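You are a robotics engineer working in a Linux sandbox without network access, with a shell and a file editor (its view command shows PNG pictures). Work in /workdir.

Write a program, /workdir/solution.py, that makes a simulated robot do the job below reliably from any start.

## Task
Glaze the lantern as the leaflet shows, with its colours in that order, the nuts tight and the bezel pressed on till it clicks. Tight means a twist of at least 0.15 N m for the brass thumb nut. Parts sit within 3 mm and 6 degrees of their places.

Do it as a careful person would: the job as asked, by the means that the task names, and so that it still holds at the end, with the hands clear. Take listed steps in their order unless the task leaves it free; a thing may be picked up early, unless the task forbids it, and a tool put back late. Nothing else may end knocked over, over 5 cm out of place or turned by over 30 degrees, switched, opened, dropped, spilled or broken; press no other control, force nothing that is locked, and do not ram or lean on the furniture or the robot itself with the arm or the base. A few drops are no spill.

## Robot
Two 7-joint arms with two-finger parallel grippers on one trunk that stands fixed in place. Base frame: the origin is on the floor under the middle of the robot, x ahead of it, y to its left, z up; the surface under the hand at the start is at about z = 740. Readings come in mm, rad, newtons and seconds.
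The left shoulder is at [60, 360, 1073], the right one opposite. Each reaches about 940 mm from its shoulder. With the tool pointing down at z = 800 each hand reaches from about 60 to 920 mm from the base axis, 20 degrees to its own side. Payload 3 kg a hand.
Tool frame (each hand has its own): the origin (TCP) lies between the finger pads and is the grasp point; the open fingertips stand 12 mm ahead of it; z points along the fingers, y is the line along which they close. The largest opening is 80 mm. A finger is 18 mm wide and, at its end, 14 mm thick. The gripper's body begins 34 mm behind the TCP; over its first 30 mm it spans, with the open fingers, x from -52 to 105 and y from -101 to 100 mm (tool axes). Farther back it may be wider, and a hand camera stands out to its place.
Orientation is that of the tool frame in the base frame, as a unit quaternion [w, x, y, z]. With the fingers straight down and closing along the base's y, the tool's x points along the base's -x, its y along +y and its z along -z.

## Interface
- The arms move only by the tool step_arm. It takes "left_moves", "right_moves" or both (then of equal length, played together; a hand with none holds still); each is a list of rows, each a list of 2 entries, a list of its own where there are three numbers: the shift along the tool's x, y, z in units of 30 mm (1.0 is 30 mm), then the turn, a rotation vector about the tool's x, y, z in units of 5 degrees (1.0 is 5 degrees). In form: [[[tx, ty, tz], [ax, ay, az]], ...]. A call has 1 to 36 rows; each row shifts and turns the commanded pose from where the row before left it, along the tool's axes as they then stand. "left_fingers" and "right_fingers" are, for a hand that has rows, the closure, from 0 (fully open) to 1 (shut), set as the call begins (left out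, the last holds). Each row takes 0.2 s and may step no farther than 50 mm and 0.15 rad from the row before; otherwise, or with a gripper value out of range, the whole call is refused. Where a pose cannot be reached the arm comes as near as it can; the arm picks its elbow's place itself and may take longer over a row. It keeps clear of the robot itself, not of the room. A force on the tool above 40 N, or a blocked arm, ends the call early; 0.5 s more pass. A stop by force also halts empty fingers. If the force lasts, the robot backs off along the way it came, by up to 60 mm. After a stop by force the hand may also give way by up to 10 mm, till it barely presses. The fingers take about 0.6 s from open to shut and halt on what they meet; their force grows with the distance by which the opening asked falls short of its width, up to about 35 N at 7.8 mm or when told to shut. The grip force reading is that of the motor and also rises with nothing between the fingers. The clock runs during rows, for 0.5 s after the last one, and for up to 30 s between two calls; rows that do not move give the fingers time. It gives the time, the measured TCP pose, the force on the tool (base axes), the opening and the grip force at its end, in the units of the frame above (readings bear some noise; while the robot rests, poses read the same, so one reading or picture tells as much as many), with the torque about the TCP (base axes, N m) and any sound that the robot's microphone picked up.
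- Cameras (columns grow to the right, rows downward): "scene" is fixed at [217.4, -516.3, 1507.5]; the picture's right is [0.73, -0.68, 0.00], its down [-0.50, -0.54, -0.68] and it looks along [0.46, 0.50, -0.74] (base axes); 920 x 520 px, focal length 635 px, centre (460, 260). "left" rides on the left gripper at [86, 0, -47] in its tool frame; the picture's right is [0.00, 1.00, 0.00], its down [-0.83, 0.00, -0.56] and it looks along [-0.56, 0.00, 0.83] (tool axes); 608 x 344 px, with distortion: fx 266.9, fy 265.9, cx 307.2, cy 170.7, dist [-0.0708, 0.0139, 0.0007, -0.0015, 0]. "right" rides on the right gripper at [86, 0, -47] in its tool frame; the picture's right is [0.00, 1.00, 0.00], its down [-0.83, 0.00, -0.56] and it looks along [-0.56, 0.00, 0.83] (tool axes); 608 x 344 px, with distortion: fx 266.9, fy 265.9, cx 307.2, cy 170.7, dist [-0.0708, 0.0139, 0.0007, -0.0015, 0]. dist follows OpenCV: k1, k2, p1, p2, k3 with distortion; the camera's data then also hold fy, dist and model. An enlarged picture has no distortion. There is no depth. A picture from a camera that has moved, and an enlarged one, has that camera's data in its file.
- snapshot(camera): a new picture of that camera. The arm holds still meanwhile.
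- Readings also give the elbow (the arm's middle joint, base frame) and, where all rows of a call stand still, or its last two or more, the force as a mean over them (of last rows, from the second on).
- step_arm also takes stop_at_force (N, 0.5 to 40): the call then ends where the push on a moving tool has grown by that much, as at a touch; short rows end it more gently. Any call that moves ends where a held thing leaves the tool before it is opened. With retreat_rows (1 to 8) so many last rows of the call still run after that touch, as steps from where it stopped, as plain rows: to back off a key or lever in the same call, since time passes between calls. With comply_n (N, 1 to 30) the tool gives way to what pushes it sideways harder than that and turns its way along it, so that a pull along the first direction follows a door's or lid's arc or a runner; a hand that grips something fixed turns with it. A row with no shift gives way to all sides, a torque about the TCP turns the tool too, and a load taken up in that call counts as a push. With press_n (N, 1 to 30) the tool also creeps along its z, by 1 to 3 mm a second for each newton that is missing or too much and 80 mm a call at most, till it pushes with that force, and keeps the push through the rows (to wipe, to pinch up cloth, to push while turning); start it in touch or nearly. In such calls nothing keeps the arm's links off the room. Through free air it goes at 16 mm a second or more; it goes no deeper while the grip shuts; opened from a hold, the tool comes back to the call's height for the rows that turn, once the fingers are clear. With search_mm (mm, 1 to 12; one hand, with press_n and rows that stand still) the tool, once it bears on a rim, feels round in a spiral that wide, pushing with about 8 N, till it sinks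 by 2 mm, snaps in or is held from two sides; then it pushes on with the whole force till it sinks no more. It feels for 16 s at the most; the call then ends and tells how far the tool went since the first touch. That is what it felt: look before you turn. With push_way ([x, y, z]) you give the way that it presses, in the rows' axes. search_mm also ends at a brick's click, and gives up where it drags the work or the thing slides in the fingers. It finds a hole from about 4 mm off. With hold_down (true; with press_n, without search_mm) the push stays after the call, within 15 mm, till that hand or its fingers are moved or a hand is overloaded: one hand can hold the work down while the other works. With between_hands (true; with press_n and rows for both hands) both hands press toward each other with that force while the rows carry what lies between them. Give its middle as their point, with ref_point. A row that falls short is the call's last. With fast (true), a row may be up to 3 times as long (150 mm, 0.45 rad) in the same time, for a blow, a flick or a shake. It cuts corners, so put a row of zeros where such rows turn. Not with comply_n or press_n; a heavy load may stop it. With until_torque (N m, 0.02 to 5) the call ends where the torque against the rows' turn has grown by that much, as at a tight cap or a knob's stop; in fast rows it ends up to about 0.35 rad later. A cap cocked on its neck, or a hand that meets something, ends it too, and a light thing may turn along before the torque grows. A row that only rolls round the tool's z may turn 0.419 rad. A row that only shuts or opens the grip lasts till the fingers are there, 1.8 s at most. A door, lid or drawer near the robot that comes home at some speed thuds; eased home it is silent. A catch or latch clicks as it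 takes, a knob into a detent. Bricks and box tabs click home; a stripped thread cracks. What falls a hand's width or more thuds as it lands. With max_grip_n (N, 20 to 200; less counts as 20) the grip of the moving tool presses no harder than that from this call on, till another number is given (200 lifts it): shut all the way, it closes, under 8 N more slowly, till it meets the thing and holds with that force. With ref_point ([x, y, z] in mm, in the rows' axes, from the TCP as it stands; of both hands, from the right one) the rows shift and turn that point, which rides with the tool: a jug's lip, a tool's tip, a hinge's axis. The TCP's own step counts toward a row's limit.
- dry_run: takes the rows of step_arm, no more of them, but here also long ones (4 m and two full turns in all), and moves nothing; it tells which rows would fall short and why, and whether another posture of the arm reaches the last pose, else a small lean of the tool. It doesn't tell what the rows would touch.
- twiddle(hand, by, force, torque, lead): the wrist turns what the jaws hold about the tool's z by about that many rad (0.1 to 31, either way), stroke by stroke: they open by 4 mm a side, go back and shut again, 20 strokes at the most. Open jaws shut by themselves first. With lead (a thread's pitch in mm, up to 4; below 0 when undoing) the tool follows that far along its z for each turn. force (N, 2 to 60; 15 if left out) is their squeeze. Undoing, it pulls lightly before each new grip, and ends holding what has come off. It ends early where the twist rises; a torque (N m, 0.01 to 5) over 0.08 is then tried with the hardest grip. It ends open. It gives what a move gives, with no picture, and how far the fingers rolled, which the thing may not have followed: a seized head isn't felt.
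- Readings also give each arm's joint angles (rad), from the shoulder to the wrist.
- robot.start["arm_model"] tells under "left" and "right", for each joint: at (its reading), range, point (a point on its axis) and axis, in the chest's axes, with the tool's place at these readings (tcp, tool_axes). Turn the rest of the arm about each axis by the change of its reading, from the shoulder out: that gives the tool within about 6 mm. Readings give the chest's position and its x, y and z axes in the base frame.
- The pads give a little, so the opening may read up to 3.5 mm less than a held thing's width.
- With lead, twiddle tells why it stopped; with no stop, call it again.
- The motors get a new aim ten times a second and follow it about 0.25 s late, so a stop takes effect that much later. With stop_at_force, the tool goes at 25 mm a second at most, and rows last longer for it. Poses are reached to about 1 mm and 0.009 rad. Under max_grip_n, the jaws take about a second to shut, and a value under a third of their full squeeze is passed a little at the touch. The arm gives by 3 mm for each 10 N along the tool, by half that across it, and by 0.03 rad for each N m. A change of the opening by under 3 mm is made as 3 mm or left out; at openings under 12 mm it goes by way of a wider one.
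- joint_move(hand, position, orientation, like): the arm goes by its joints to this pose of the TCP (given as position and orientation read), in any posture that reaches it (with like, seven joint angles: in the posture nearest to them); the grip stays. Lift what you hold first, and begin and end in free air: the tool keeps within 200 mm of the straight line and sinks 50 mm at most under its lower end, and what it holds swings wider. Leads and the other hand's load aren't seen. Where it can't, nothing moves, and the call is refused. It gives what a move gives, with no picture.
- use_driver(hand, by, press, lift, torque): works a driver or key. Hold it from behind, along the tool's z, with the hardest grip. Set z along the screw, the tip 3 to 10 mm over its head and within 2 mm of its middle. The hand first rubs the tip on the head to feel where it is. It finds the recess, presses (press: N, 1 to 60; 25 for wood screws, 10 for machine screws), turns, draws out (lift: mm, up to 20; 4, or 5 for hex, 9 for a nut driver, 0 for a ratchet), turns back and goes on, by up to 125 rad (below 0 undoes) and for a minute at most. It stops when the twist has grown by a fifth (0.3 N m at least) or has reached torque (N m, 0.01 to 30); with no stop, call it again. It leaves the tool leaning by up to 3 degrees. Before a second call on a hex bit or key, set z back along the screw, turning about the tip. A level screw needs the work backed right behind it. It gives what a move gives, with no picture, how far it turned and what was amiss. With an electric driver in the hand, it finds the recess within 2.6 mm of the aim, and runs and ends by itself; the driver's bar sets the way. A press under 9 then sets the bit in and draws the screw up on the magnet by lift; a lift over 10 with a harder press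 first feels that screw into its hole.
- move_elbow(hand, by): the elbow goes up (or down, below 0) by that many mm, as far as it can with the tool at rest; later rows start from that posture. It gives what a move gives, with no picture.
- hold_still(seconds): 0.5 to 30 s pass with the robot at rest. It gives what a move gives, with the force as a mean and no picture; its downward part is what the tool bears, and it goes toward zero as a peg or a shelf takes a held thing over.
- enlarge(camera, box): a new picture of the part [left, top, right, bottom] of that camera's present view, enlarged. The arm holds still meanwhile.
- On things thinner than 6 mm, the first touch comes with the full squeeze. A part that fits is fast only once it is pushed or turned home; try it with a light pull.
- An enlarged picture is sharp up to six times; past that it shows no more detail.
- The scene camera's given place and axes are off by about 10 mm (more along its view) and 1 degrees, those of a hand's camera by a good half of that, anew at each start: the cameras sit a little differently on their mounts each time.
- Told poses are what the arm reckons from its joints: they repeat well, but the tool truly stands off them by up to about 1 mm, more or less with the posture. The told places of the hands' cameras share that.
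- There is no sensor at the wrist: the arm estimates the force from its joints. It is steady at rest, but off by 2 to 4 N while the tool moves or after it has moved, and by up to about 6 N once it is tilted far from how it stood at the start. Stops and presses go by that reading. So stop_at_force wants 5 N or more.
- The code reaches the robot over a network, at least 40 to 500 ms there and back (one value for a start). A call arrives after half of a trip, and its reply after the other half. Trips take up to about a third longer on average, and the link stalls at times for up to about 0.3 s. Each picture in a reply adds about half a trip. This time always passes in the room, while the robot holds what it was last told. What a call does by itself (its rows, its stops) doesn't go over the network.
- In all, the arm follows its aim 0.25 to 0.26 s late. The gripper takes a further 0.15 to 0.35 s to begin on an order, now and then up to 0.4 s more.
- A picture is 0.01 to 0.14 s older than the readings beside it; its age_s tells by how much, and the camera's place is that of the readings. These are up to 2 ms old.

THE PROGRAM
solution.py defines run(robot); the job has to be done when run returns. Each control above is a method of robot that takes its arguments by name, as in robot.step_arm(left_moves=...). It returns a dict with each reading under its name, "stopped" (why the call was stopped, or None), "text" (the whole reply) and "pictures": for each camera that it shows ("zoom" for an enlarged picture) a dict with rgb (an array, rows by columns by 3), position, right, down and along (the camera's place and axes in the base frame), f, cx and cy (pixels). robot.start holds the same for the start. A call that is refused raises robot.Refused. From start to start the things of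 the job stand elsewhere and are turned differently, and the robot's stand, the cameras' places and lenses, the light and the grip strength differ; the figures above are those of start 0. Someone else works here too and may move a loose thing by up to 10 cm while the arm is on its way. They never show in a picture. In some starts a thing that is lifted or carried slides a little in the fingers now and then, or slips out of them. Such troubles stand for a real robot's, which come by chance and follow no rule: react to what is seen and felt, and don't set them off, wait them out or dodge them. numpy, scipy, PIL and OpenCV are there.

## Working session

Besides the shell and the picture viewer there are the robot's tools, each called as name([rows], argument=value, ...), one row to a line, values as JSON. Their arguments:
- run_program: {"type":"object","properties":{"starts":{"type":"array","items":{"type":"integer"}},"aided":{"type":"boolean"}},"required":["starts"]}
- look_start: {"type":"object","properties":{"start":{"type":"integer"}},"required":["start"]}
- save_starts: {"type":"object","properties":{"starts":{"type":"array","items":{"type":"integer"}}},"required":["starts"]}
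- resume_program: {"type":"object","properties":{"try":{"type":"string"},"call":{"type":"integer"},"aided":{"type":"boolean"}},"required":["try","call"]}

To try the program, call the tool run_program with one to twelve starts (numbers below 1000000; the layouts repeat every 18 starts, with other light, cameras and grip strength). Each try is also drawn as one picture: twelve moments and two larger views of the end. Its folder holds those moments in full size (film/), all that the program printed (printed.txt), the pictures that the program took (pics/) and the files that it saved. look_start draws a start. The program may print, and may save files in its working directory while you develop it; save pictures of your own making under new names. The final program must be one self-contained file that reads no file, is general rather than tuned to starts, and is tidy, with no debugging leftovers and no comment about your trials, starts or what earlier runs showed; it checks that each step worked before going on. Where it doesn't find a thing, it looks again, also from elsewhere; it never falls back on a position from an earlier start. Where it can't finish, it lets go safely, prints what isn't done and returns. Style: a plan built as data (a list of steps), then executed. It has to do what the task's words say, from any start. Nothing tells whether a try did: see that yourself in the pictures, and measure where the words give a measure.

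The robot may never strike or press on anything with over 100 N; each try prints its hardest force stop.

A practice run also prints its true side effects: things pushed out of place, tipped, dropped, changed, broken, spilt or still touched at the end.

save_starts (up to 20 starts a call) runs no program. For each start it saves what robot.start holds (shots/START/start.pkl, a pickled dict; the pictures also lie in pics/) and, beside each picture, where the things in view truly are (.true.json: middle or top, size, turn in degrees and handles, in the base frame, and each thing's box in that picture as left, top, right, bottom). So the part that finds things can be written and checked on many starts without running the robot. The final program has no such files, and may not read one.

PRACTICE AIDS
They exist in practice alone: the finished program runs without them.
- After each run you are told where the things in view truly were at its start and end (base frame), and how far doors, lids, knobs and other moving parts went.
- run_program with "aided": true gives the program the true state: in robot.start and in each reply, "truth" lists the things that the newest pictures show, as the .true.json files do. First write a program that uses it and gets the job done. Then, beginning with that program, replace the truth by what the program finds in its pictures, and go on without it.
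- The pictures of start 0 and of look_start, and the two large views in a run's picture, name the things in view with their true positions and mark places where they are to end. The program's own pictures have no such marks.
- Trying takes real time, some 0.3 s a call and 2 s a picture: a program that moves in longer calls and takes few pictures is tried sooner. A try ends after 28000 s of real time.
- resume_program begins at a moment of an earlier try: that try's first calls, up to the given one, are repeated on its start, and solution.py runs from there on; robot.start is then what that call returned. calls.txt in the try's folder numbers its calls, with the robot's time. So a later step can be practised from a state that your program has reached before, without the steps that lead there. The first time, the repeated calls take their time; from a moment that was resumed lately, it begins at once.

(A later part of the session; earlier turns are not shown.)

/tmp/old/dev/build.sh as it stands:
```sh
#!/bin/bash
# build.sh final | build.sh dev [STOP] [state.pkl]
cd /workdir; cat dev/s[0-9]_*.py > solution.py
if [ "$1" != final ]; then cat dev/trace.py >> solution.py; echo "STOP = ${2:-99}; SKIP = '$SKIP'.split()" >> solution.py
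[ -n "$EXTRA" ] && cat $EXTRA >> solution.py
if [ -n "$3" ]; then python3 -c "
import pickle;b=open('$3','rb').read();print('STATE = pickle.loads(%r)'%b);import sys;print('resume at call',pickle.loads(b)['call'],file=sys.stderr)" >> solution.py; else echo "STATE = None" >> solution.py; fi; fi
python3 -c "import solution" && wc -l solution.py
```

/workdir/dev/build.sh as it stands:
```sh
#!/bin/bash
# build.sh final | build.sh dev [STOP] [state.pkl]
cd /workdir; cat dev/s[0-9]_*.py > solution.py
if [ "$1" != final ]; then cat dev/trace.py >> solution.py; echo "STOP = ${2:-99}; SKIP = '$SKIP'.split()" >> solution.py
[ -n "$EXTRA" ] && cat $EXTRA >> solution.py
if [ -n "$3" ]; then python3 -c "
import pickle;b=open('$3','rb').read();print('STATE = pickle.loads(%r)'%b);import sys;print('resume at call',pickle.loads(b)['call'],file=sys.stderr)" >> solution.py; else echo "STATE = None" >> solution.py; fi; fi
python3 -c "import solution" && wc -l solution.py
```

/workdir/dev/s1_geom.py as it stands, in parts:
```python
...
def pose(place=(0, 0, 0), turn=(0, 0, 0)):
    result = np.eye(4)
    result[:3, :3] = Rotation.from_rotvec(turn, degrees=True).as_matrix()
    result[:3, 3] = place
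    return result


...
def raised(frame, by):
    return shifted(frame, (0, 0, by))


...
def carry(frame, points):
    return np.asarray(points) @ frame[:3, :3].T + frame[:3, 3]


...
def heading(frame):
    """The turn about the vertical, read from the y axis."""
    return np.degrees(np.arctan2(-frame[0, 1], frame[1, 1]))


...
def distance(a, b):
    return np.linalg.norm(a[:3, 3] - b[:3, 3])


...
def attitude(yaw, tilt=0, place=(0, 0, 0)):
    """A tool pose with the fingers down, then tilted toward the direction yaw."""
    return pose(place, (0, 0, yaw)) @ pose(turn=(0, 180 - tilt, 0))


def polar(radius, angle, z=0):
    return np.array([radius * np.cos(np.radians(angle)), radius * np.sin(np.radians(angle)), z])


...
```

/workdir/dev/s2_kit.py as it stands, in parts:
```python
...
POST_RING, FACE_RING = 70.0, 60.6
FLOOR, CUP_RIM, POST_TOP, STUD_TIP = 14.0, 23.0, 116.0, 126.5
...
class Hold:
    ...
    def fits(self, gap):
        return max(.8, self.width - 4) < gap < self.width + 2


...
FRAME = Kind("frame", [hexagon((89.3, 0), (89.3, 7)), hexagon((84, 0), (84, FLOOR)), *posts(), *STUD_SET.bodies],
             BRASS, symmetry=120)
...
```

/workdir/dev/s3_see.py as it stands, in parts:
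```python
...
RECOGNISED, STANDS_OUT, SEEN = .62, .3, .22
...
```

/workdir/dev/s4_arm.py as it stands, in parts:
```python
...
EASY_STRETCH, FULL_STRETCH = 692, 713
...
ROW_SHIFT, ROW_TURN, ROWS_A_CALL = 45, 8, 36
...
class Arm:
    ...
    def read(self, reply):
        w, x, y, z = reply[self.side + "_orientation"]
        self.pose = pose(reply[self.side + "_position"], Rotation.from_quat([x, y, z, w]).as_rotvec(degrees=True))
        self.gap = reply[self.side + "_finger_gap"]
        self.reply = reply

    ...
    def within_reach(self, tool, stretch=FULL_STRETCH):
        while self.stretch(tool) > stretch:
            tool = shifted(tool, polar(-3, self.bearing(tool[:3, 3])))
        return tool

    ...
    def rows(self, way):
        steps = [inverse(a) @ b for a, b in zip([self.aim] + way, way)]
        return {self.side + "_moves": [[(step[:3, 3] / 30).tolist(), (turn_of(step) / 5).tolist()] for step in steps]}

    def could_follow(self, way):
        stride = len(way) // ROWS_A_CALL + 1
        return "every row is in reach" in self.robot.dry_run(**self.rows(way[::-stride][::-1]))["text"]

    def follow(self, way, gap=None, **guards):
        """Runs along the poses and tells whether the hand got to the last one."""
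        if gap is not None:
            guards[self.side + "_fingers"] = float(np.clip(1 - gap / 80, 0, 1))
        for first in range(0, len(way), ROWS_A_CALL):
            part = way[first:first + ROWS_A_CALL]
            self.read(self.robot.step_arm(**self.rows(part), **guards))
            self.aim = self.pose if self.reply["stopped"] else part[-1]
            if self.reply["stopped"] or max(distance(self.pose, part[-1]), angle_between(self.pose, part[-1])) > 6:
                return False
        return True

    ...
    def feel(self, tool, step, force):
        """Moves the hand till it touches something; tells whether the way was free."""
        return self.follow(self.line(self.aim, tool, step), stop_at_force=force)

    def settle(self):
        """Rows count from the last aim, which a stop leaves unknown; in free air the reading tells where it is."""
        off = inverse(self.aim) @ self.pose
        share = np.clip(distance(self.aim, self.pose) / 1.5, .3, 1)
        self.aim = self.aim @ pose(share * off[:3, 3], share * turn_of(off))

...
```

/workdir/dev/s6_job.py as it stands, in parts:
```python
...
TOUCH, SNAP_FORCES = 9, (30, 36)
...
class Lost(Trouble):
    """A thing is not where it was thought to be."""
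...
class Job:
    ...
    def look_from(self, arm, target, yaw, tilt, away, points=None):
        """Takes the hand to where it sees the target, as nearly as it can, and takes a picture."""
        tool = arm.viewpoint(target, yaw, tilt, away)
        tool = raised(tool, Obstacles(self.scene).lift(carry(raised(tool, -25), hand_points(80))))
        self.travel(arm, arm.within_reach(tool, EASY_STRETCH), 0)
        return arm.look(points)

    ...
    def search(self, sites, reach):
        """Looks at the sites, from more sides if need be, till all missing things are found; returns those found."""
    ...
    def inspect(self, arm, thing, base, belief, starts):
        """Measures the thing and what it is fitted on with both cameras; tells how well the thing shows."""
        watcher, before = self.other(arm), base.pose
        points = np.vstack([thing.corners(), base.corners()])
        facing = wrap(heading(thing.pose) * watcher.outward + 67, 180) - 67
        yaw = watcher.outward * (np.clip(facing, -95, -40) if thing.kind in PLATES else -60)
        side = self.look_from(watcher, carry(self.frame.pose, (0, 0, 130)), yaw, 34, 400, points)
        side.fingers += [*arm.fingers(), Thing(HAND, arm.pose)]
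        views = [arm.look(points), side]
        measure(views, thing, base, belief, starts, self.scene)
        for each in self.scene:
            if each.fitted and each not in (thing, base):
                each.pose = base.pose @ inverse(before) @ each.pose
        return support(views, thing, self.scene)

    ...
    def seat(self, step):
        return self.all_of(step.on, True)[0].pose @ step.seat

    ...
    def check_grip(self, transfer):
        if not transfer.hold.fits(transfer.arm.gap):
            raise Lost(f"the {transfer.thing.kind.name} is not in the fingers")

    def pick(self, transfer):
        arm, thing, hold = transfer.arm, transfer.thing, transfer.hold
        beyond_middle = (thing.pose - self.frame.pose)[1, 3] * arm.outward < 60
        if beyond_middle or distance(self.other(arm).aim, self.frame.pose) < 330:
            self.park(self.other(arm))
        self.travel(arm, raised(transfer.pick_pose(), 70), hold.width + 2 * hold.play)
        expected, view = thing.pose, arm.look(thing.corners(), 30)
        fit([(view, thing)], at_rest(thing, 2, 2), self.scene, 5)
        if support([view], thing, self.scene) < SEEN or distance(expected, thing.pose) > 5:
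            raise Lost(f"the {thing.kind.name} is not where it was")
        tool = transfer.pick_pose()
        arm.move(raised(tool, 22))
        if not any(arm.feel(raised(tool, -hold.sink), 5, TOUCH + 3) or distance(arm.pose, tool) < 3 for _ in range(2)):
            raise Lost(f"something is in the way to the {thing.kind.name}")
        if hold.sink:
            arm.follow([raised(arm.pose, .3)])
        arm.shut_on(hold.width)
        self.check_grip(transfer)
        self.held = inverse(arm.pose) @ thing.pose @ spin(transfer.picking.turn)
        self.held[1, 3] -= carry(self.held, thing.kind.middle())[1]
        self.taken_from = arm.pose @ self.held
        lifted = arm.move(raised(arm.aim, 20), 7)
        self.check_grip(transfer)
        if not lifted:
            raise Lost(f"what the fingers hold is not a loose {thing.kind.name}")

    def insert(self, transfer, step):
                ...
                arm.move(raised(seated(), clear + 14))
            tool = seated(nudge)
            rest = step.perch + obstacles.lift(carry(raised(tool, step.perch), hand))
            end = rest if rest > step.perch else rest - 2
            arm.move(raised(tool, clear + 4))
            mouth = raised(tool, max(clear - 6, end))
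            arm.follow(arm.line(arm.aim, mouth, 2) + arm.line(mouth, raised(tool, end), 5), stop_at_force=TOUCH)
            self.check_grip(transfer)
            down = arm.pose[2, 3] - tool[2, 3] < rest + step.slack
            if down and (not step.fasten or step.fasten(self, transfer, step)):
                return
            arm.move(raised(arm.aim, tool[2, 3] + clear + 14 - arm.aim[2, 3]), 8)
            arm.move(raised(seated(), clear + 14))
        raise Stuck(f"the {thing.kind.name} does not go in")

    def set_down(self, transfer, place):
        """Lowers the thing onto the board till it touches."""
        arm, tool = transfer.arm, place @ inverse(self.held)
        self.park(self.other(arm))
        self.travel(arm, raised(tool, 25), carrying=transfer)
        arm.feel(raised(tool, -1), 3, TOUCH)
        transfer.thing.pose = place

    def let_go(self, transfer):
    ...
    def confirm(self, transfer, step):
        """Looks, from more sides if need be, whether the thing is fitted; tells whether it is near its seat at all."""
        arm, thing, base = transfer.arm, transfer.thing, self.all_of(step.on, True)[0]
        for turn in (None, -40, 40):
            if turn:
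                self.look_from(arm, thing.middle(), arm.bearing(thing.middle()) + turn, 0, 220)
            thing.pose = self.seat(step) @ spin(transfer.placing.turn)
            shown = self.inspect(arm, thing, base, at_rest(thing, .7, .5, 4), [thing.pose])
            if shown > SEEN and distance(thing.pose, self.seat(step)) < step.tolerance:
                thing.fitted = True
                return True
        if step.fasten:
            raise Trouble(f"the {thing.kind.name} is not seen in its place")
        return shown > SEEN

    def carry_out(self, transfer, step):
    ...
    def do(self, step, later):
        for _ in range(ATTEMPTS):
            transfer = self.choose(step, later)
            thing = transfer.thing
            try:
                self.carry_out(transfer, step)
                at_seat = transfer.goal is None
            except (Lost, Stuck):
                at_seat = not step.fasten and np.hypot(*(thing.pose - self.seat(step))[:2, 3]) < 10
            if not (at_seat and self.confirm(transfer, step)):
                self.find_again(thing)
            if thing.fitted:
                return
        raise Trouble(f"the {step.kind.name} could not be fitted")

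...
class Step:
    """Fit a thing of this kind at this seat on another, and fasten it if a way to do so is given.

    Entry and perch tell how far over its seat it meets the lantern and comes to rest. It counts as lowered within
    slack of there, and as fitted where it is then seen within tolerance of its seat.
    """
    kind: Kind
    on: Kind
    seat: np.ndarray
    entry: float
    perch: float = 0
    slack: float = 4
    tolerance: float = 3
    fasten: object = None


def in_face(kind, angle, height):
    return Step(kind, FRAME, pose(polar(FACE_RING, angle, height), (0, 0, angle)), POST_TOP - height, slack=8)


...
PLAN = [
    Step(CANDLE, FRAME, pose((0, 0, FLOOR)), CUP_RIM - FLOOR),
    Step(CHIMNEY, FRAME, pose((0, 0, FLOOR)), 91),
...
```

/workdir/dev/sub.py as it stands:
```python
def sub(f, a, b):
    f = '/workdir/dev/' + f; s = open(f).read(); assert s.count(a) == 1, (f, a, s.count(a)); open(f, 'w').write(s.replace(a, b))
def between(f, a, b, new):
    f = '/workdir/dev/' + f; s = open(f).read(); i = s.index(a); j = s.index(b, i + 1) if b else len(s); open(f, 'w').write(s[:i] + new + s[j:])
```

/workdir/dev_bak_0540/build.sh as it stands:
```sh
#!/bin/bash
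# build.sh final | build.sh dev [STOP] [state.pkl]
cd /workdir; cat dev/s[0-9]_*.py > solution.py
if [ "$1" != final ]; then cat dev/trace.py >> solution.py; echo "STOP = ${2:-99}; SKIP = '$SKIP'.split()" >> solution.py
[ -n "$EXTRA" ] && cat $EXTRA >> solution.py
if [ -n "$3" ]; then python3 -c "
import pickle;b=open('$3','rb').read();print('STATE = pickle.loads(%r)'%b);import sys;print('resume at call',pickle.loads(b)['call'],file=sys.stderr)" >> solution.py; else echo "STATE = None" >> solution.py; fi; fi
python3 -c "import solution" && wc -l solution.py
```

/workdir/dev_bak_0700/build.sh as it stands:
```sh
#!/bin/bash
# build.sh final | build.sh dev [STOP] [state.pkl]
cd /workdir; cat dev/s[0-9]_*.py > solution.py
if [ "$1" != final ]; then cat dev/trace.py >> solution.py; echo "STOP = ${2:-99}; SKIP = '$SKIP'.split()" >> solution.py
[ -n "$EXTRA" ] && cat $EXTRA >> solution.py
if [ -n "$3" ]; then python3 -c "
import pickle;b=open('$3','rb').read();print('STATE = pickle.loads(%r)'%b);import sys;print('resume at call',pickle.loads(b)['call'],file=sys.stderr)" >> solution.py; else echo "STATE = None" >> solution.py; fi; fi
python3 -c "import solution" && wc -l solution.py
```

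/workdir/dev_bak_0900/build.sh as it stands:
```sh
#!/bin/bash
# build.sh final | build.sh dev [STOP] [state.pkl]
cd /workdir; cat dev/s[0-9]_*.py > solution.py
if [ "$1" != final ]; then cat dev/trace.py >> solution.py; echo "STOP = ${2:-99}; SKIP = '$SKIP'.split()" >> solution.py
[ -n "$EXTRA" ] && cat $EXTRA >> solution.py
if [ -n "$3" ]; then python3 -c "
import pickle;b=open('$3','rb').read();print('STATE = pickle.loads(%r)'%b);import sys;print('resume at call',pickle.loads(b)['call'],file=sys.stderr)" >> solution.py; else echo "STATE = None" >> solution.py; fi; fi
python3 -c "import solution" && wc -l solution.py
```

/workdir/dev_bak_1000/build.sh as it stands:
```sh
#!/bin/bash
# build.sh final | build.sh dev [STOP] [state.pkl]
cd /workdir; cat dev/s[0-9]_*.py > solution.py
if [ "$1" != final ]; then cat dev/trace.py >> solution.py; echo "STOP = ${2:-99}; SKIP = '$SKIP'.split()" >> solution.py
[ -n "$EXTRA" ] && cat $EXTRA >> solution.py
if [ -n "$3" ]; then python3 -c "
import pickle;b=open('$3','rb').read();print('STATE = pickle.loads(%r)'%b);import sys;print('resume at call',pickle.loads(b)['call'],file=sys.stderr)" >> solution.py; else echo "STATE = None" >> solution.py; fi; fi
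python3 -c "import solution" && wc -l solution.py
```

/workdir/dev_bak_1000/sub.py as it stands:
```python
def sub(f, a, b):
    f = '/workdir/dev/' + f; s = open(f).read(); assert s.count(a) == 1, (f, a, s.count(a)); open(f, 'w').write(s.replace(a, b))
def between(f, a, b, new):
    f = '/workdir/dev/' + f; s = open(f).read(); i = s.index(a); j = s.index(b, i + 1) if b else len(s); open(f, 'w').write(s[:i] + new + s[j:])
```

```bash
cd /workdir; grep -v "elbow\|   sup" runs/028_start290/log.txt | awk '$1>=807 && $1<=880' | grep -v "\.m l" | cut -c1-150 | head -40; echo; grep -v "elbow\|   sup" runs/028_start302/log.txt | awk '$1>=919 && $1<=1010' | grep -v "\.m l"| cut -c1-150 | head -42
```

```text
 807  sweep [124, 125, 126] 18 [-5 -152 1]
 807  LIE frieze True slant 93 at [-6.6 -150.8 1.9] [0.42 0.61 0.61 0.46 0.66] true-est [0.1 0.9 -1.0] tilt 93
 807    dry r True 
 807  RESCUE 16s bite 10 lift 5.5 pick y-60 t-18 -> y0 t75
 807 == 13 frieze 180 right cost 102 w60.0 tilt 75 drop 27.2 stroke 0 from [-15 -136] call 415 wall 2222
 815    .m r 7 ok [769.0 -312.3 846.5] y-60 e [0.2 -0.2 -0.4] 0.2 F [-1 1 1] Tz -0.28 Tt -0.26 gap 72.2 j [0.1 0.9 -0.2] 
 816    .m r 2 ok [768.4 -311.7 799.2] y-60 e [0.6 0.4 0.4] 0.2 F [-1 -0 0] Tz -0.15 Tt -0.06 gap 72.2 j [0.1 1.0 -0.2] 
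 818    .F r 6 ok [767.8 -312.7 774.6] y-60 e [-0.0 -0.6 0.8] 0.2 F [1 -1 2] Tz -0.22 Tt -0.17 gap 72.2 j [0.1 1.0 -0.2] 
 819    .m r 1 ok [767.7 -312.7 774.6] y-60 e [-0.1 0.0 -0.3] 0.0 F [0 -0 1] Tz -0.25 Tt -0.19 gap 72.2 j [0.1 1.0 -0.2] 
 820    .g r 1 ok [767.6 -312.7 774.8] y-60 e [-0.2 0.0 -0.1] 0.1 F [-1 -0 0] Tz -0.33 Tt -0.26 gap 58.6 j [0.1 1.0 -0.2] 
 822    .m r 3 ok [767.2 -312.7 794.9] y-60 e [-0.6 0.0 0.0] 0.1 F [-1 0 -0] Tz -0.26 Tt -0.19 gap 58.6 j [0.1 1.0 -0.2] 
 822  pick d [0.1 -0.9 -0.5 0.0 0.0 -0.0] true-est [1.1 0.9 -0.9] tilt 93
 824    .m r 28 NO [766.9 -312.0 920.0] y-60 e [70.7 -161.1 0.3] 107.1 F [-1 0 0] Tz -0.27 Tt -0.19 gap 0.0 j [0.6 1.1 -1.1] row 4 (right hand): the h
 828    .g r 1 ok [766.7 -312.0 920.1] y-60 e [-0.1 -0.0 0.1] 0.0 F [-1 0 0] Tz -0.28 Tt -0.19 gap 67.8 j [0.1 0.8 -0.1] 
 829    .m r 5 ok [766.6 -311.9 994.0] y-60 e [-0.2 0.1 0.0] 0.0 F [-1 1 0] Tz -0.30 Tt -0.25 gap 67.8 j [0.1 0.7 -0.1] 
 829  LOOK 
 831    .m r 7 ok [675.7 -241.2 1014.7] y-35 e [-0.7 -0.0 0.1] 0.2 F [-1 0 -0] Tz -0.28 Tt -0.28 gap 0.0 j [0.3 0.3 -0.1] 
 834    .m r 8 ok [660.9 -328.4 1014.4] y15 e [0.3 -0.2 -0.2] 0.1 F [-0 -0 1] Tz -0.24 Tt -0.24 gap 0.0 j [0.1 0.2 -0.1] 
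 836    .m r 8 ok [717.2 -396.6 1014.8] y65 e [0.1 -0.3 0.2] 0.4 F [-1 -0 0] Tz -0.24 Tt -0.24 gap 0.0 j [-0.1 0.4 0.0] 
 836  sweep [128, 129, 130] 18 [-5 -155 5]
 842    .m r 14 ok [803.3 -323.7 908.9] y154 e [0.2 0.4 -0.4] 0.2 F [0 0 0] Tz -0.28 Tt -0.28 gap 0.0 j [-0.1 0.8 0.3] 
 846    .m r 17 ok [736.6 -337.7 910.0] y49 e [-0.1 0.0 0.7] 0.1 F [0 0 1] Tz -0.22 Tt -0.22 gap 0.0 j [0.1 0.6 -0.1] 
 850    .m r 17 ok [741.1 -269.6 909.1] y-56 e [0.5 0.4 -0.2] 0.0 F [-0 0 1] Tz -0.29 Tt -0.29 gap 0.0 j [0.4 0.6 -0.3] 
 850  sweep [131, 132, 133] 18 [-3 -155 2]
 850  LIE frieze True slant 93 at [-5.1 -153.5 1.7] [0.63 0.50 0.50 0.63 0.68] true-est [-0.4 0.6 -0.8] tilt 93
 850    dry r True 
 850  RESCUE 10s bite 8 lift 5.6 pick y-61 t-18 -> y0 t75
 850 == 13 frieze 180 right cost 111 w60.0 tilt 75 drop 27.0 stroke 0 from [-13 -139] call 439 wall 2335
 856    .m r 7 ok [770.2 -314.9 847.1] y-61 e [-0.0 -0.0 0.2] 0.0 F [-0 1 1] Tz -0.14 Tt -0.10 gap 72.4 j [0.2 0.9 -0.2] 
 858    .m r 2 ok [768.5 -314.8 799.6] y-61 e [-0.7 0.2 0.7] 0.1 F [0 0 2] Tz -0.20 Tt -0.15 gap 72.4 j [0.2 1.0 -0.2] 
 860    .F r 6 ok [769.9 -314.8 774.5] y-61 e [0.7 0.2 0.6] 0.1 F [2 0 4] Tz -0.21 Tt -0.22 gap 72.2 j [0.2 1.0 -0.2] 
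 860    .m r 1 ok [769.9 -314.9 774.5] y-61 e [0.0 -0.1 -0.3] 0.0 F [1 0 2] Tz -0.20 Tt -0.19 gap 72.4 j [0.2 1.0 -0.2] 
 862    .g r 1 ok [770.3 -314.4 774.7] y-61 e [0.4 0.4 -0.1] 0.2 F [1 -0 1] Tz -0.30 Tt -0.29 gap 58.6 j [0.2 1.0 -0.2] 
 863    .m r 3 ok [770.1 -314.6 794.2] y-61 e [0.2 0.2 -0.6] 0.2 F [0 1 0] Tz -0.31 Tt -0.32 gap 58.6 j [0.2 1.0 -0.2] 
 863  pick d [0.0 0.9 -0.3 -0.0 -0.0 -0.0] true-est [0.5 0.8 -0.8] tilt 93
 870    .m r 28 ok [697.3 -150.0 921.0] y0 e [1.0 1.0 1.8] 1.0 F [-3 1 -1] Tz -0.10 Tt 0.34 gap 58.6 j [1.7 1.7 -1.4] 
 875  hover v136 sup 0.51 d [-1.4 -0.6 -0.1 0.2 4.7 -0.1] base d [0.8 -1.4 -1.2 -0.2] at [770.3 -152.2 759.8 -0.2] true-est [0.4 0.7 -0.3] tilt 1
 877    .m r 1 NO [697.3 -150.1 920.9] y0 e [1.2 1.2 13.7] 5.7 F [-3 1 -1] Tz -0.25 Tt 0.31 gap 58.6 j [1.7 1.7 -1.4] 
 878    .F r 12 NO [697.4 -148.8 919.3] y-0 e [1.3 2.5 18.9] 5.7 F [-2 1 -0] Tz -0.23 Tt 0.29 gap 58.6 j [1.7 1.7 -1.4] 
 879    .m r 3 NO [698.6 -149.0 930.8] y-0 e [2.5 2.3 13.6] 5.7 F [-3 1 -2] Tz -0.14 Tt 0.33 gap 58.6 j [1.7 1.7 -1.4] 

 919  sweep [138, 139, 140] 18 [-9 -152 3]
 919  LIE frieze True slant 93 at [-9.9 -149.6 2.9] [0.51 0.58 0.57 0.38 0.62] true-est [0.4 0.1 0.3] tilt 93
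 919    dry r True 
 919  RESCUE 7s bite 8 lift 5.6 pick y-60 t-18 -> y-0 t75
 919 == 13 frieze 180 right cost 112 w60.0 tilt 75 drop 27.1 stroke 0 from [-18 -135] call 451 wall 2469
 926    .m r 8 ok [765.6 -210.4 845.8] y-60 e [-0.0 -0.1 0.1] 0.3 F [2 0 -0] Tz 0.11 Tt 0.11 gap 72.0 j [0.2 0.9 -0.1] 
 928    .m r 2 ok [764.6 -210.9 797.6] y-60 e [-0.8 0.1 0.1] 0.4 F [2 0 1] Tz 0.00 Tt 0.01 gap 72.0 j [0.2 1.0 -0.1] 
 929    .F r 6 ok [766.1 -211.5 774.3] y-60 e [0.7 -0.5 1.8] 0.3 F [1 2 3] Tz 0.03 Tt -0.05 gap 72.0 j [0.2 1.0 -0.1] 
 930    .m r 1 ok [766.6 -211.7 774.2] y-60 e [0.5 -0.2 -0.4] 0.0 F [1 2 1] Tz 0.12 Tt 0.01 gap 72.0 j [0.2 1.0 -0.1] 
 932    .g r 1 ok [766.6 -212.1 775.0] y-60 e [0.5 -0.6 0.4] 0.1 F [2 2 0] Tz -0.10 Tt -0.18 gap 0.0 j [0.2 1.0 -0.1] 
 932  pick d [0.1 -0.5 0.5 0.2 0.0 0.0] true-est [0.6 0.8 0.4] tilt 93
 933    .g r 1 ok [766.6 -212.1 775.1] y-60 e [0.5 -0.6 0.5] 0.1 F [2 2 0] Tz -0.11 Tt -0.19 gap 68.2 j [0.2 1.0 -0.1] 
 935    .m r 5 ok [766.5 -212.2 848.1] y-61 e [0.4 -0.7 -0.5] 0.2 F [0 0 -0] Tz -0.02 Tt -0.03 gap 68.2 j [0.2 0.9 -0.1] 
 935  LOOK 
 938    .m r 10 ok [665.7 -152.8 1012.7] y-27 e [-0.4 -0.7 -0.3] 0.3 F [3 0 1] Tz 0.13 Tt 0.13 gap 0.0 j [0.5 0.3 -0.2] 
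 940    .m r 8 ok [662.5 -240.8 1012.6] y23 e [0.2 0.1 -0.4] 0.3 F [1 1 -1] Tz 0.09 Tt 0.09 gap 0.0 j [0.3 0.3 -0.1] 
 942    .m r 8 ok [728.2 -301.2 1012.8] y73 e [0.3 -0.3 -0.2] 0.3 F [1 -0 0] Tz -0.04 Tt -0.04 gap 0.0 j [0.1 0.4 -0.0] 
 942  sweep [142, 143, 144] 18 [-6 -149 4]
 948    .m r 14 ok [804.0 -212.5 905.0] y163 e [-0.3 0.2 -0.6] 0.3 F [1 0 0] Tz 0.05 Tt 0.05 gap 0.0 j [0.0 0.9 0.2] 
 952    .m r 17 ok [739.7 -236.0 905.1] y58 e [0.2 -0.1 -0.5] 0.3 F [2 0 0] Tz 0.07 Tt 0.07 gap 0.0 j [0.2 0.6 -0.1] 
 956    .m r 16 ok [734.2 -167.4 923.0] y-47 e [0.3 -0.1 -0.4] 0.2 F [2 0 -0] Tz -0.11 Tt -0.11 gap 0.0 j [0.6 0.7 -0.4] 
 956  sweep [145, 146, 147] 18 [-7 -151 5]
 956  LIE frieze True slant 93 at [-7.5 -148.0 3.1] [0.59 0.42 0.59 0.53 0.64] true-est [0.1 0.5 0.1] tilt 93
 956    dry r True 
 956  RESCUE 7s bite 11 lift 5.2 pick y-60 t-18 -> y-0 t75
 956 == 13 frieze 180 right cost 99 w60.0 tilt 75 drop 27.4 stroke 0 from [-16 -133] call 472 wall 2537
 962    .m r 7 ok [767.8 -209.0 845.5] y-60 e [-0.1 -0.3 -0.1] 0.3 F [1 1 0] Tz 0.01 Tt -0.04 gap 72.0 j [0.3 0.9 -0.3] 
 964    .m r 2 ok [766.9 -209.7 798.3] y-61 e [-0.5 -0.6 0.9] 0.3 F [1 0 1] Tz -0.12 Tt -0.05 gap 72.0 j [0.3 1.0 -0.2] 
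 966    .F r 6 ok [768.5 -208.1 774.2] y-60 e [1.1 1.0 1.8] 0.4 F [2 1 4] Tz -0.19 Tt -0.27 gap 72.0 j [0.3 1.0 -0.3] 
 966    .m r 1 ok [768.7 -208.1 774.2] y-60 e [0.2 0.0 -0.3] 0.1 F [1 0 2] Tz -0.21 Tt -0.25 gap 72.0 j [0.3 1.0 -0.3] 
 968    .g r 1 ok [768.5 -208.1 774.2] y-60 e [0.0 0.0 -0.3] 0.1 F [1 0 1] Tz -0.24 Tt -0.29 gap 58.8 j [0.3 1.0 -0.3] 
 969    .m r 3 ok [768.4 -208.3 793.3] y-60 e [-0.1 -0.2 -1.2] 0.1 F [2 -0 -1] Tz -0.17 Tt -0.20 gap 58.8 j [0.3 1.0 -0.3] 
 969  pick d [-0.2 0.5 0.1 -0.1 -0.0 0.0] true-est [0.5 0.9 0.3] tilt 93
 976    .m r 28 ok [695.5 -49.7 917.0] y0 e [-0.2 0.2 0.3] 0.3 F [1 -2 -0] Tz 0.44 Tt 0.04 gap 58.8 j [1.6 1.5 -1.3] 
 981  hover v150 sup 0.48 d [-2.5 -0.4 0.3 0.0 6.0 0.0] base d [0.8 -0.5 1.6 0.3] at [770.2 -50.7 760.3 0.0] true-est [1.1 0.0 -0.5] tilt 1
 983    .m r 1 ok [695.4 -50.2 907.4] y0 e [-0.7 0.2 0.7] 0.2 F [2 0 -2] Tz 0.02 Tt -0.15 gap 58.8 j [1.5 1.4 -1.0] 
 985    .F r 6 NO [695.7 -50.6 902.6] y0 e [-0.4 -0.2 4.6] 0.6 F [3 -0 -0] Tz 0.14 Tt -0.18 gap 58.8 j [1.5 1.4 -1.0] row 6 (right hand): the force on
 986    HEARD ['heard: thud']
 986    .g r 1 ok [695.7 -50.6 902.5] y0 e [0.0 0.0 -0.1] 0.0 F [3 -1 -1] Tz 0.14 Tt -0.17 gap 67.7 j [1.5 1.4 -1.0] 
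 988    .m r 5 ok [696.6 -51.1 976.0] y-0 e [0.9 -0.5 -0.6] 0.1 F [2 -2 -2] Tz 0.23 Tt -0.16 gap 67.7 j [1.5 1.2 -1.1] 
 988  check v152 sup 0.14 d [-0.1 -0.0 -2.2 0.0 -0.0 -0.0] base d [0.1 -0.2 -0.0 -0.3] at [770.3 -51.0 760.3 -0.3] true-est [30.4 -52.2 1.9]
 993    .m r 17 ok [673.6 -40.4 993.2] y-14 e [0.5 0.4 -0.4] 0.2 F [3 1 -0] Tz 0.09 Tt 0.09 gap 0.0 j [1.1 0.6 -0.7] 
```

```bash
cd /workdir; cat > /tmp/c.py <<'E'
import glob, re, numpy as np, collections
D = collections.defaultdict(list)
for f in sorted(glob.glob('/workdir/runs/02[4578]_start*/log.txt')):
    kind = None
    for l in open(f):
        m = re.match(r' *\d+ == \d+ (?:turn )?([a-z ]+?) (-?\d+|left|right)', l)
        if m: kind = m[1].split()[-1]; ang = m[2]
        m = re.search(r'check v(\d+) sup ([\d.]+) d \[(.*?)\].*?(?:true-est \[(.*?)\].*)?$', l.strip())
        if m:
            d = np.array(m[3].split(), float); te = np.array(m[4].split(), float) if m[4] else np.zeros(3)
            D[kind].append((float(m[2]), d[2], np.linalg.norm(d[:3]), np.linalg.norm(te), f.split('/')[3], m[1], ang))
for k, v in D.items():
    good = [x for x in v if x[3] < 8]; bad = [x for x in v if x[3] >= 8]
    s = np.array([x[0] for x in good]); dz = np.array([x[1] for x in good])
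    print(k, len(good), 'sup pct', np.percentile(s, [0, 1, 5, 25, 50]).round(2), 'dz', np.percentile(dz, [0, 1, 5, 50, 95, 99, 100]).round(1))
    print('   low', [(x[0], x[1], x[4][-3:], x[5], x[6]) for x in sorted(good)[:6]])
    print('   bad', [(x[0], x[1], x[4][-3:], x[5]) for x in bad])
E
python3 /tmp/c.py
```

```text
candle 36 sup pct [0.48 0.49 0.51 0.55 0.6 ] dz [0.6 0.7 0.8 1.1 1.6 1.7 1.7]
   low [(0.48, np.float64(0.9), '193', '32', '-0'), (0.5, np.float64(1.1), '301', '32', '-0'), (0.51, np.float64(0.8), '234', '22', '-0'), (0.51, np.float64(1.0), '201', '22', '-0'), (0.53, np.float64(1.2), '199', '22', '-0'), (0.53, np.float64(1.5), '247', '32', '-0')]
   bad []
chimney 36 sup pct [0.43 0.44 0.48 0.52 0.57] dz [0.6 0.7 0.9 1.4 2.1 2.2 2.2]
   low [(0.43, np.float64(0.9), '293', '27', '-0'), (0.46, np.float64(1.2), '301', '37', '-0'), (0.48, np.float64(1.5), '199', '27', '-0'), (0.49, np.float64(0.6), '275', '34', '-0'), (0.49, np.float64(0.9), '244', '27', '-0'), (0.49, np.float64(1.0), '270', '27', '-0')]
   bad []
pane 192 sup pct [0.   0.23 0.32 0.5  0.65] dz [-1.3 -1.2 -0.8 -0.2  0.5  1.   2.2]
   low [(0.0, np.float64(0.0), '301', '52', '-60'), (0.0, np.float64(0.2), '235', '42', '-60'), (0.25, np.float64(-0.5), '247', '52', '-60'), (0.25, np.float64(0.1), '180', '56', '-60'), (0.26, np.float64(0.1), '302', '39', '180'), (0.28, np.float64(-1.2), '210', '39', '-120')]
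   bad []
frieze 146 sup pct [0.31 0.34 0.39 0.47 0.52] dz [-0.9 -0.9 -0.6  0.1  1.1  1.6  1.8]
   low [(0.31, np.float64(0.1), '293', '149', '120'), (0.32, np.float64(0.7), '188', '112', '180'), (0.37, np.float64(0.1), '290', '107', '120'), (0.37, np.float64(0.1), '235', '73', '-0'), (0.38, np.float64(-0.8), '180', '76', '-0'), (0.38, np.float64(1.4), '201', '95', '180')]
   bad [(0.25, np.float64(-0.4), '247', '72'), (0.14, np.float64(-3.0), '293', '106'), (0.25, np.float64(-2.5), '293', '109'), (0.23, np.float64(-2.7), '293', '112'), (0.14, np.float64(-2.2), '302', '152'), (0.2, np.float64(-1.5), '302', '155'), (0.07, np.float64(0.0), '302', '158')]
roof 19 sup pct [0.51 0.51 0.53 0.55 0.59] dz [-0.9 -0.8 -0.6 -0.2  0.2  0.3  0.3]
   low [(0.51, np.float64(0.3), '210', '100', '-0'), (0.53, np.float64(-0.3), '235', '109', '-0'), (0.53, np.float64(-0.0), '188', '121', '-0'), (0.53, np.float64(0.1), '199', '106', '-0'), (0.54, np.float64(-0.2), '215', '96', '-0'), (0.56, np.float64(-0.2), '182', '109', '-0')]
   bad []
nut 58 sup pct [0.2  0.21 0.29 0.41 0.44] dz [-1.3 -1.2 -0.3  0.8  2.2  2.9  3.3]
   low [(0.2, np.float64(-1.3), '199', '127', '-0'), (0.21, np.float64(0.9), '185', '121', '-0'), (0.25, np.float64(0.3), '185', '145', '-0'), (0.3, np.float64(1.5), '237', '109', '-0'), (0.32, np.float64(0.2), '188', '142', '-0'), (0.36, np.float64(1.6), '185', '116', '-0')]
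   bad []
roundel 18 sup pct [0.67 0.67 0.67 0.75 0.78] dz [-0.5 -0.5 -0.4 -0.   0.7  0.8  0.8]
   low [(0.67, np.float64(-0.2), '215', '135', '-0'), (0.67, np.float64(-0.2), '251', '140', '-0'), (0.72, np.float64(0.0), '234', '129', '-0'), (0.74, np.float64(0.5), '244', '134', '-0'), (0.75, np.float64(-0.5), '191', '134', '-0'), (0.75, np.float64(-0.1), '201', '146', '-0')]
   bad []
bezel 18 sup pct [0.41 0.41 0.42 0.45 0.53] dz [-0.6 -0.6 -0.5  0.   0.6  0.7  0.7]
   low [(0.41, np.float64(-0.0), '185', '155', '-0'), (0.42, np.float64(0.6), '215', '142', '-0'), (0.43, np.float64(0.0), '244', '139', '-0'), (0.43, np.float64(0.0), '251', '154', '-0'), (0.44, np.float64(0.3), '199', '143', '-0'), (0.48, np.float64(0.2), '188', '152', '-0')]
   bad []
```

```bash
cd /workdir; for c in "028_start301 52" "025_start235 42" "025_start247 72" "024_start199 127" "024_start185 121" "028_start302 152"; do set -- $c; echo $1; grep "check" runs/$1/log.txt | grep -A2 "check v$2 " | cut -c1-60,110-170; done; grep -c . runs/025_start247/printed.txt; cat runs/025_start247/printed.txt; grep -v "elbow\|   sup" runs/025_start247/log.txt | grep -B9 -A1 "check v72" | cut -c1-170
```

```text
028_start301
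 320  check v52 sup 0.00 d [-0.0 0.0 0.0 0.0 -0.0 0.0] base ue-est [-0.4 -1.5 -0.3]
 324  check v55 sup 0.57 d [0.1 0.0 -0.3 -0.0 -0.0 0.0] base2] true-est [-0.7 -1.5 -0.0]
 423  check v67 sup 0.81 d [-0.2 0.0 -0.1 0.0 -0.0 -0.1] bas] true-est [0.0 0.9 0.0] tilt 180
025_start235
 249  check v42 sup 0.00 d [-0.2 0.0 0.2 0.0 -0.0 0.0] base rue-est [0.2 -0.2 0.3]
 252  check v45 sup 0.81 d [-0.0 -0.0 -0.3 -0.0 -0.0 0.0] ba2] true-est [-0.1 -0.3 0.8]
 286  check v52 sup 0.44 d [0.1 0.0 -0.2 -0.0 0.0 -0.0] base] true-est [0.4 -1.0 1.0]
025_start247
 438  check v72 sup 0.25 d [-0.0 -0.0 -0.4 0.0 -0.0 -0.1] ba6] true-est [-21.5 -7.9 -82.5] tilt 93
 465  check v77 sup 0.61 d [-0.7 -0.0 -0.2 0.0 0.0 -0.0] bas5] true-est [-0.3 0.5 0.7]
 493  check v84 sup 0.82 d [-0.4 -0.0 -0.6 -0.0 -0.0 0.1] ba.7] true-est [-0.5 -0.1 0.8]
024_start199
1265  check v127 sup 0.20 d [-0.0 1.7 -1.3 -0.0 -0.0 0.0] ba-1.6] 
1271  check v130 sup 0.41 d [-0.3 0.6 3.3 0.0 0.0 0.0] base  
1275  check v133 sup 0.37 d [-0.7 -0.3 1.4 -0.0 -0.0 -0.0] b1.5] 
024_start185
1000  check v121 sup 0.21 d [-0.2 1.1 0.9 -0.0 -0.0 -0.0] ba1.1] 
1004  check v124 sup 0.37 d [-1.9 -0.3 1.6 -0.0 -0.0 -0.0] b9 -1.3] 
1302  check v145 sup 0.25 d [-0.7 1.1 0.3 -0.0 -0.0 -0.0] ba-1.8] 
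028_start302
 988  check v152 sup 0.14 d [-0.1 -0.0 -2.2 0.0 -0.0 -0.0] b-0.3] true-est [30.4 -52.2 1.9]
 994  check v155 sup 0.20 d [-0.1 0.0 -1.5 0.0 -0.0 -0.0] ba0.3] true-est [30.4 -52.3 1.2]
 999  check v158 sup 0.07 d [0.4 0.1 0.0 0.0 0.0 -0.0] base  true-est [30.6 -52.4 0.4]
1
Stopped: no frieze was found that can be brought to its seat. Not fitted: frieze, roof, nut, nut, nut, roundel, bezel.
 424    .m r 3 ok [659.2 -356.4 806.1] y0 e [-0.1 -0.4 -0.4] 0.3 F [-1 0 -2] Tz -0.03 Tt -0.06 gap 59.2 j [0.3 0.6 -0.2] 
 424  pick d [4.4 -0.9 0.3 0.0 0.0 0.5] true-est [-5.4 1.0 4.2]
 427    .m r 15 ok [848.0 -68.2 920.3] y0 e [-0.6 -0.1 -0.0] 0.2 F [-1 -1 1] Tz -0.10 Tt -0.18 gap 59.2 j [0.6 1.0 -0.4] 
 431    .m l 14 ok [579.8 109.4 1045.1] y-40 e [0.0 0.6 -1.4] 0.2 F [-2 2 1] Tz 0.05 Tt 0.12 gap 0.0 j [0.8 -0.1 -0.3] 
 431  hover v70 sup 0.48 d [-2.1 -0.0 3.4 -0.3 2.0 -0.6] base d [-1.1 0.8 0.6 0.3] at [787.9 -67.8 759.9 0.6] true-est [-4.5 1.2 1.4]
 433    .m r 1 ok [848.1 -67.1 907.7] y1 e [-0.5 0.0 0.1] 0.2 F [1 1 0] Tz 0.19 Tt 0.12 gap 59.2 j [0.6 1.0 -0.4] 
 435    .F r 5 ok [848.9 -67.3 902.7] y1 e [0.3 -0.2 1.7] 0.5 F [1 -1 4] Tz 0.02 Tt -0.04 gap 59.2 j [0.6 1.0 -0.4] 
 436    .g r 1 ok [848.4 -67.1 901.2] y1 e [-0.2 0.0 0.2] 0.3 F [0 -0 0] Tz -0.04 Tt -0.12 gap 68.2 j [0.6 1.0 -0.4] 
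 438    .m r 5 ok [848.6 -66.9 975.0] y1 e [0.0 0.2 -0.0] 0.2 F [2 1 0] Tz -0.02 Tt -0.03 gap 68.2 j [0.6 1.0 -0.4] 
 438  check v72 sup 0.25 d [-0.0 -0.0 -0.4 0.0 -0.0 -0.1] base d [0.0 -0.3 -0.1 0.0] at [787.9 -68.1 759.8 0.6] true-est [-21.5 -7.9 -82.5] tilt 93
 438 == 9 frieze 60 right cost 9 w3 tilt -30 drop 0.0 stroke 0 from [-132 -195] call 213 wall 1608
```

```bash
cd /workdir; python3 - <<'E'
exec(open('/workdir/dev/sub.py').read())
sub('s6_job.py', '''        if not transfer.hold.fits(transfer.arm.gap):
            raise Lost(f"the {transfer.thing.kind.name} is not in the fingers")
''', '''        if not transfer.hold.fits(transfer.arm.gap):
            if self.held is not None:
                transfer.thing.pose = transfer.arm.pose @ self.held
            raise Lost(f"the {transfer.thing.kind.name} is not in the fingers")
''')
sub('s6_job.py', '''np.hypot(*(thing.pose - self.seat(step))[:2, 3]) < 10''', '''np.hypot(*(thing.pose - self.seat(step))[:2, 3]) < 30''')
sub('s6_job.py', '''            down = arm.pose[2, 3] - tool[2, 3] < rest + step.slack
''', '''            down = arm.pose[2, 3] - tool[2, 3] < max(step.perch + step.slack, rest + 2.5)
''')
sub('s6_job.py', '''        side = self.look_from(watcher, carry(self.frame.pose, (0, 0, 130)), yaw, 34, 400, points)
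''', '''        target = carry(self.frame.pose, (0, 0, 130))
        try:
            side = self.look_from(watcher, target, yaw, 34, 400, points)
        except Trouble:
            side = self.look_from(watcher, target, -100 * watcher.outward, 34, 480, points)
''')
sub('s6_job.py', '''            if shown > SEEN and distance(thing.pose, self.seat(step)) < step.tolerance:''', '''            if shown > step.shows and distance(thing.pose, self.seat(step)) < step.tolerance:''')
sub('s6_job.py', '''        return shown > SEEN
''', '''        return shown > step.shows
''')
sub('s6_job.py', '''    Entry and perch tell how far over its seat it meets the lantern and comes to rest. It counts as lowered within
    slack of there, and as fitted where it is then seen within tolerance of its seat.
''', '''    Entry and perch tell how far over its seat it meets the lantern and comes to rest. It counts as lowered within
    slack of there, and as fitted where a share of its outline then shows within tolerance of its seat.
''')
sub('s6_job.py', '''    tolerance: float = 3
''', '''    share: float = SEEN
    tolerance: float = 3
''')
sub('s6_job.py', '''    return Step(kind, FRAME, pose(polar(FACE_RING, angle, height), (0, 0, angle)), POST_TOP - height, slack=8)
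''', '''    seat = pose(polar(FACE_RING, angle, height), (0, 0, angle))
    return Step(kind, FRAME, seat, POST_TOP - height, slack=8, share=1.5 * SEEN)
''')
s = open('/workdir/dev/s6_job.py').read().replace('step.shows', 'step.share'); open('/workdir/dev/s6_job.py', 'w').write(s)
between('s4_arm.py', '    def could_follow', '    def follow', '''    def could_follow(self, way):
        """Whether the arm can follow the way, lean to and fro at its end, and stand upright again."""
        last, stride = way[-1], len(way) // (ROWS_A_CALL - 3) + 1
        way = way[::-stride][::-1] + [last @ pose(turn=(0, lean, 0)) for lean in (8, -8)]
        way.append(self.within_reach(attitude(heading(last), 0, last[:3, 3] + (0, 0, 60)), EASY_STRETCH))
        try:
            return "every row is in reach" in self.robot.dry_run(**self.rows(way))["text"]
        except self.robot.Refused:
            return False

''')
E
grep -h "dry" runs/028_start*/log.txt | grep False | sed 's/.*(row [0-9]*: //' | cut -c1-40 | sed 's/[0-9.]*//g' | sort | uniq -c; grep -h "dry" runs/028_start*/log.txt | grep -c True; grep " NO " runs/028_start296/log.txt | grep "40 N" | cut -c1-150; grep -B6 "limit at" runs/028_start296/log.txt | cut -c1-150
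```

```text
28
 475    .g l 1 NO [769.6 39.5 773.8] y-180 e [0.7 0.0 1.5] 0.3 F [-0 -0 2] Tz 0.06 Tt 0.06 gap 67.8 j [0.4 1.1 0.0] row 1 (left hand): the force on th
 461    .m l 1 ok [682.7 43.3 783.4] y-21 e [-0.1 0.0 -0.4] 0.1 F [-1 -0 2] Tz 0.12 Tt 0.11 gap 71.8 j [0.7 0.9 -0.3] 
 463    .g l 1 ok [683.3 44.1 783.2] y-21 e [0.5 0.8 -0.6] 0.0 F [-0 0 1] Tz 0.11 Tt 0.09 gap 59.1 j [0.7 0.9 -0.3] 
 464    .m l 3 ok [683.4 43.8 802.9] y-21 e [0.6 0.5 -0.9] 0.1 F [-0 -1 0] Tz -0.02 Tt -0.02 gap 59.1 j [0.7 0.8 -0.3] 
 464  pick d [0.2 -0.1 0.5 -0.0 0.0 0.0] true-est [-1.7 0.0 0.2] tilt 94
 471    .m l 29 ok [768.4 38.9 798.6] y-180 e [-0.5 -0.6 0.3] 0.3 F [1 -1 1] Tz 0.01 Tt 0.00 gap 59.1 j [0.4 1.0 0.0] 
 474    .F l 9 ok [769.4 39.9 773.8] y-180 e [0.5 0.4 1.5] 0.3 F [1 -1 3] Tz 0.12 Tt 0.11 gap 59.1 j [0.4 1.1 0.0] 
 475    .g l 1 NO [769.6 39.5 773.8] y-180 e [0.7 0.0 1.5] 0.3 F [-0 -0 2] Tz 0.06 Tt 0.06 gap 67.8 j [0.4 1.1 0.0] row 1 (left hand): the force on th
```

```bash
cd /workdir; python3 - <<'E'
exec(open('/workdir/dev/sub.py').read())
sub('s6_job.py', '''            arm.follow([raised(arm.pose, .3)])
''', '''            arm.ease_off()
''')
sub('s6_job.py', '''        arm.feel(raised(tool, -1), 3, TOUCH)
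''', '''        arm.feel(raised(tool, -1), 3, TOUCH)
        arm.ease_off()
''')
sub('s4_arm.py', '''    def settle(self):''', '''    def ease_off(self):
        """Ends a push downward, so that the fingers can open or shut without scraping."""
        self.follow([raised(self.pose, .3)])

    def settle(self):''')
E
cat > /tmp/c.py <<'E'
import glob, re, numpy as np, collections
D = collections.defaultdict(list)
for f in sorted(glob.glob('/workdir/runs/02[4578]_start*/log.txt')):
    L = [l for l in open(f) if '   sup' not in l and 'elbow' not in l and 'HEARD' not in l]
    for i, l in enumerate(L):
        m = re.match(r' *\d+ == \d+ ([a-z ]+?) (-?\d+) .*drop ([\d.]+)', l)
        if m: kind = m[1].split()[-1]; drop = float(m[3])
        if '.F' in l and i > 2 and 'hover' in L[i - 2] and i + 1 < len(L):
            ez = float(re.search(r' e \[(.*?)\]', l)[1].split()[2])
            if ez < 12: D[kind, drop > 0].append((ez, drop, ' ok ' in l, f.split('/')[3][-3:], l.split()[0]))
for k, v in sorted(D.items()):
    e = np.array([x[0] for x in v]); print(k, len(v), np.percentile(e, [0, 50, 90, 100]).round(1), [x for x in v if x[0] > 2.4 and (k[1] or x[0] > 5)][:14])
E
python3 /tmp/c.py
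```

```text
('bezel', False) 18 [0.7 1.7 2.1 2.5] []
('candle', True) 36 [-0.9 -0.   0.9  3.3] [(2.9, 2.2, True, '199', '118'), (3.3, 2.2, True, '234', '130')]
('chimney', False) 37 [0.8 3.1 3.8 6.9] [(6.9, 0.0, False, '237', '160')]
('frieze', False) 144 [ 1.1  2.4  3.4 11. ] [(11.0, 0.0, False, '248', '438')]
('frieze', True) 6 [-0.4  1.2  5.8  7. ] [(7.0, 21.0, False, '293', '766'), (4.6, 27.4, False, '302', '985')]
('nut', False) 96 [-1.2  2.7  4.4  5.9] [(5.6, 0.0, False, '196', '585'), (5.9, 0.0, False, '196', '591'), (5.7, 0.0, False, '196', '597'), (5.1, 0.0, True, '201', '775'), (5.6, 0.0, False, '201', '780'), (5.8, 0.0, True, '201', '786'), (5.5, 0.0, False, '201', '792'), (5.5, 0.0, False, '201', '797'), (5.3, 0.0, False, '250', '858')]
('pane', False) 92 [-1.2  2.   3.1  4.4] []
('pane', True) 98 [-1.4 -0.2  0.7  2.5] [(2.5, 0.1, False, '244', '200')]
('roof', False) 19 [1.6 2.2 2.6 2.8] []
('roundel', True) 18 [-1.  -0.2  0.1  0.3] []
```

```bash
cd /workdir; python3 - <<'E'
exec(open('/workdir/dev/sub.py').read())
sub('s6_job.py', '''CUP_RIM - FLOOR),''', '''CUP_RIM - FLOOR, slack=6.5),''')
E
cat dev/x3.py; cat dev/x2.py; sed -n 1,200p runs/025_start247/printed.txt; for s in 234 235 237 238 241 242 244 246 247 248 250 251; do [ -f runs/025_start$s/printed.txt ] && echo $s $(cut -c1-90 runs/025_start$s/printed.txt); done; ls runs | grep 025
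```

```text
# exercise: miss the seat on purpose once for two steps, so that the thing is put back and taken anew
def EXTRA(robot):
    global MISS; rng = np.random.default_rng(int(robot.start['pictures']['left']['rgb'].sum()) % 100000)
    MISS = [FULL[rng.integers(2, 14)], FULL[rng.integers(14, 18)]]
_insert = Job.insert; _NUDGES = NUDGES
def insert(s, b, step):
    global NUDGES
    NUDGES = _NUDGES
    if any(step is m for m in MISS): MISS[:] = [m for m in MISS if m is not step]; NUDGES = ((0, 5),); say(' MISS ON PURPOSE')
    _insert(s, b, step)
Job.insert = insert
# exercise: drop the roundel on purpose, then let the program recover
def EXTRA(robot):
    global RNG; RNG = np.random.default_rng(int(robot.start['pictures']['left']['rgb'].sum()) % 100000)
DROPS = {ROUNDEL: 1}; HOME = []
_insert = Job.insert
def insert(s, b, step):
    k = b.thing.kind; arm = b.arm
    if DROPS.get(k):
        DROPS[k] -= 1; HOME.append(b.thing.pose)
        goal = shifted(HOME[0], polar(RNG.uniform(14, 26), RNG.uniform(0, 360), RNG.uniform(8, 20))) @ spin(b.picking.turn)
        arm.move(raised(arm.aim, 20)); arm.move(goal @ inverse(s.held)); arm.open_to(75)
        say(' DROP', k.name); raise Lost('dropped')
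    _insert(s, b, step)
Job.insert = insert
Stopped: no frieze was found that can be brought to its seat. Not fitted: frieze, roof, nut, nut, nut, roundel, bezel.
234 The lantern is glazed.
235 The lantern is glazed.
237 The lantern is glazed.
242 Stopped: no blue pane was found that can be brought to its seat. Not fitted: blue pane, fr
244 The lantern is glazed.
246 Stopped: no orange pane was found that can be brought to its seat. Not fitted: orange pane
247 Stopped: no frieze was found that can be brought to its seat. Not fitted: frieze, roof, nu
248 Stopped: the frieze could not be fitted. Not fitted: frieze, frieze, frieze, frieze, friez
250 The lantern is glazed.
251 The lantern is glazed.
025_start234
025_start235
025_start237
025_start239
025_start242
025_start244
025_start245
025_start246
025_start247
025_start248
025_start250
025_start251
```

```bash
cd /workdir; dev/build.sh dev; awk 'length>120' dev/s[0-6]_*.py
```

```text
1795 solution.py
```

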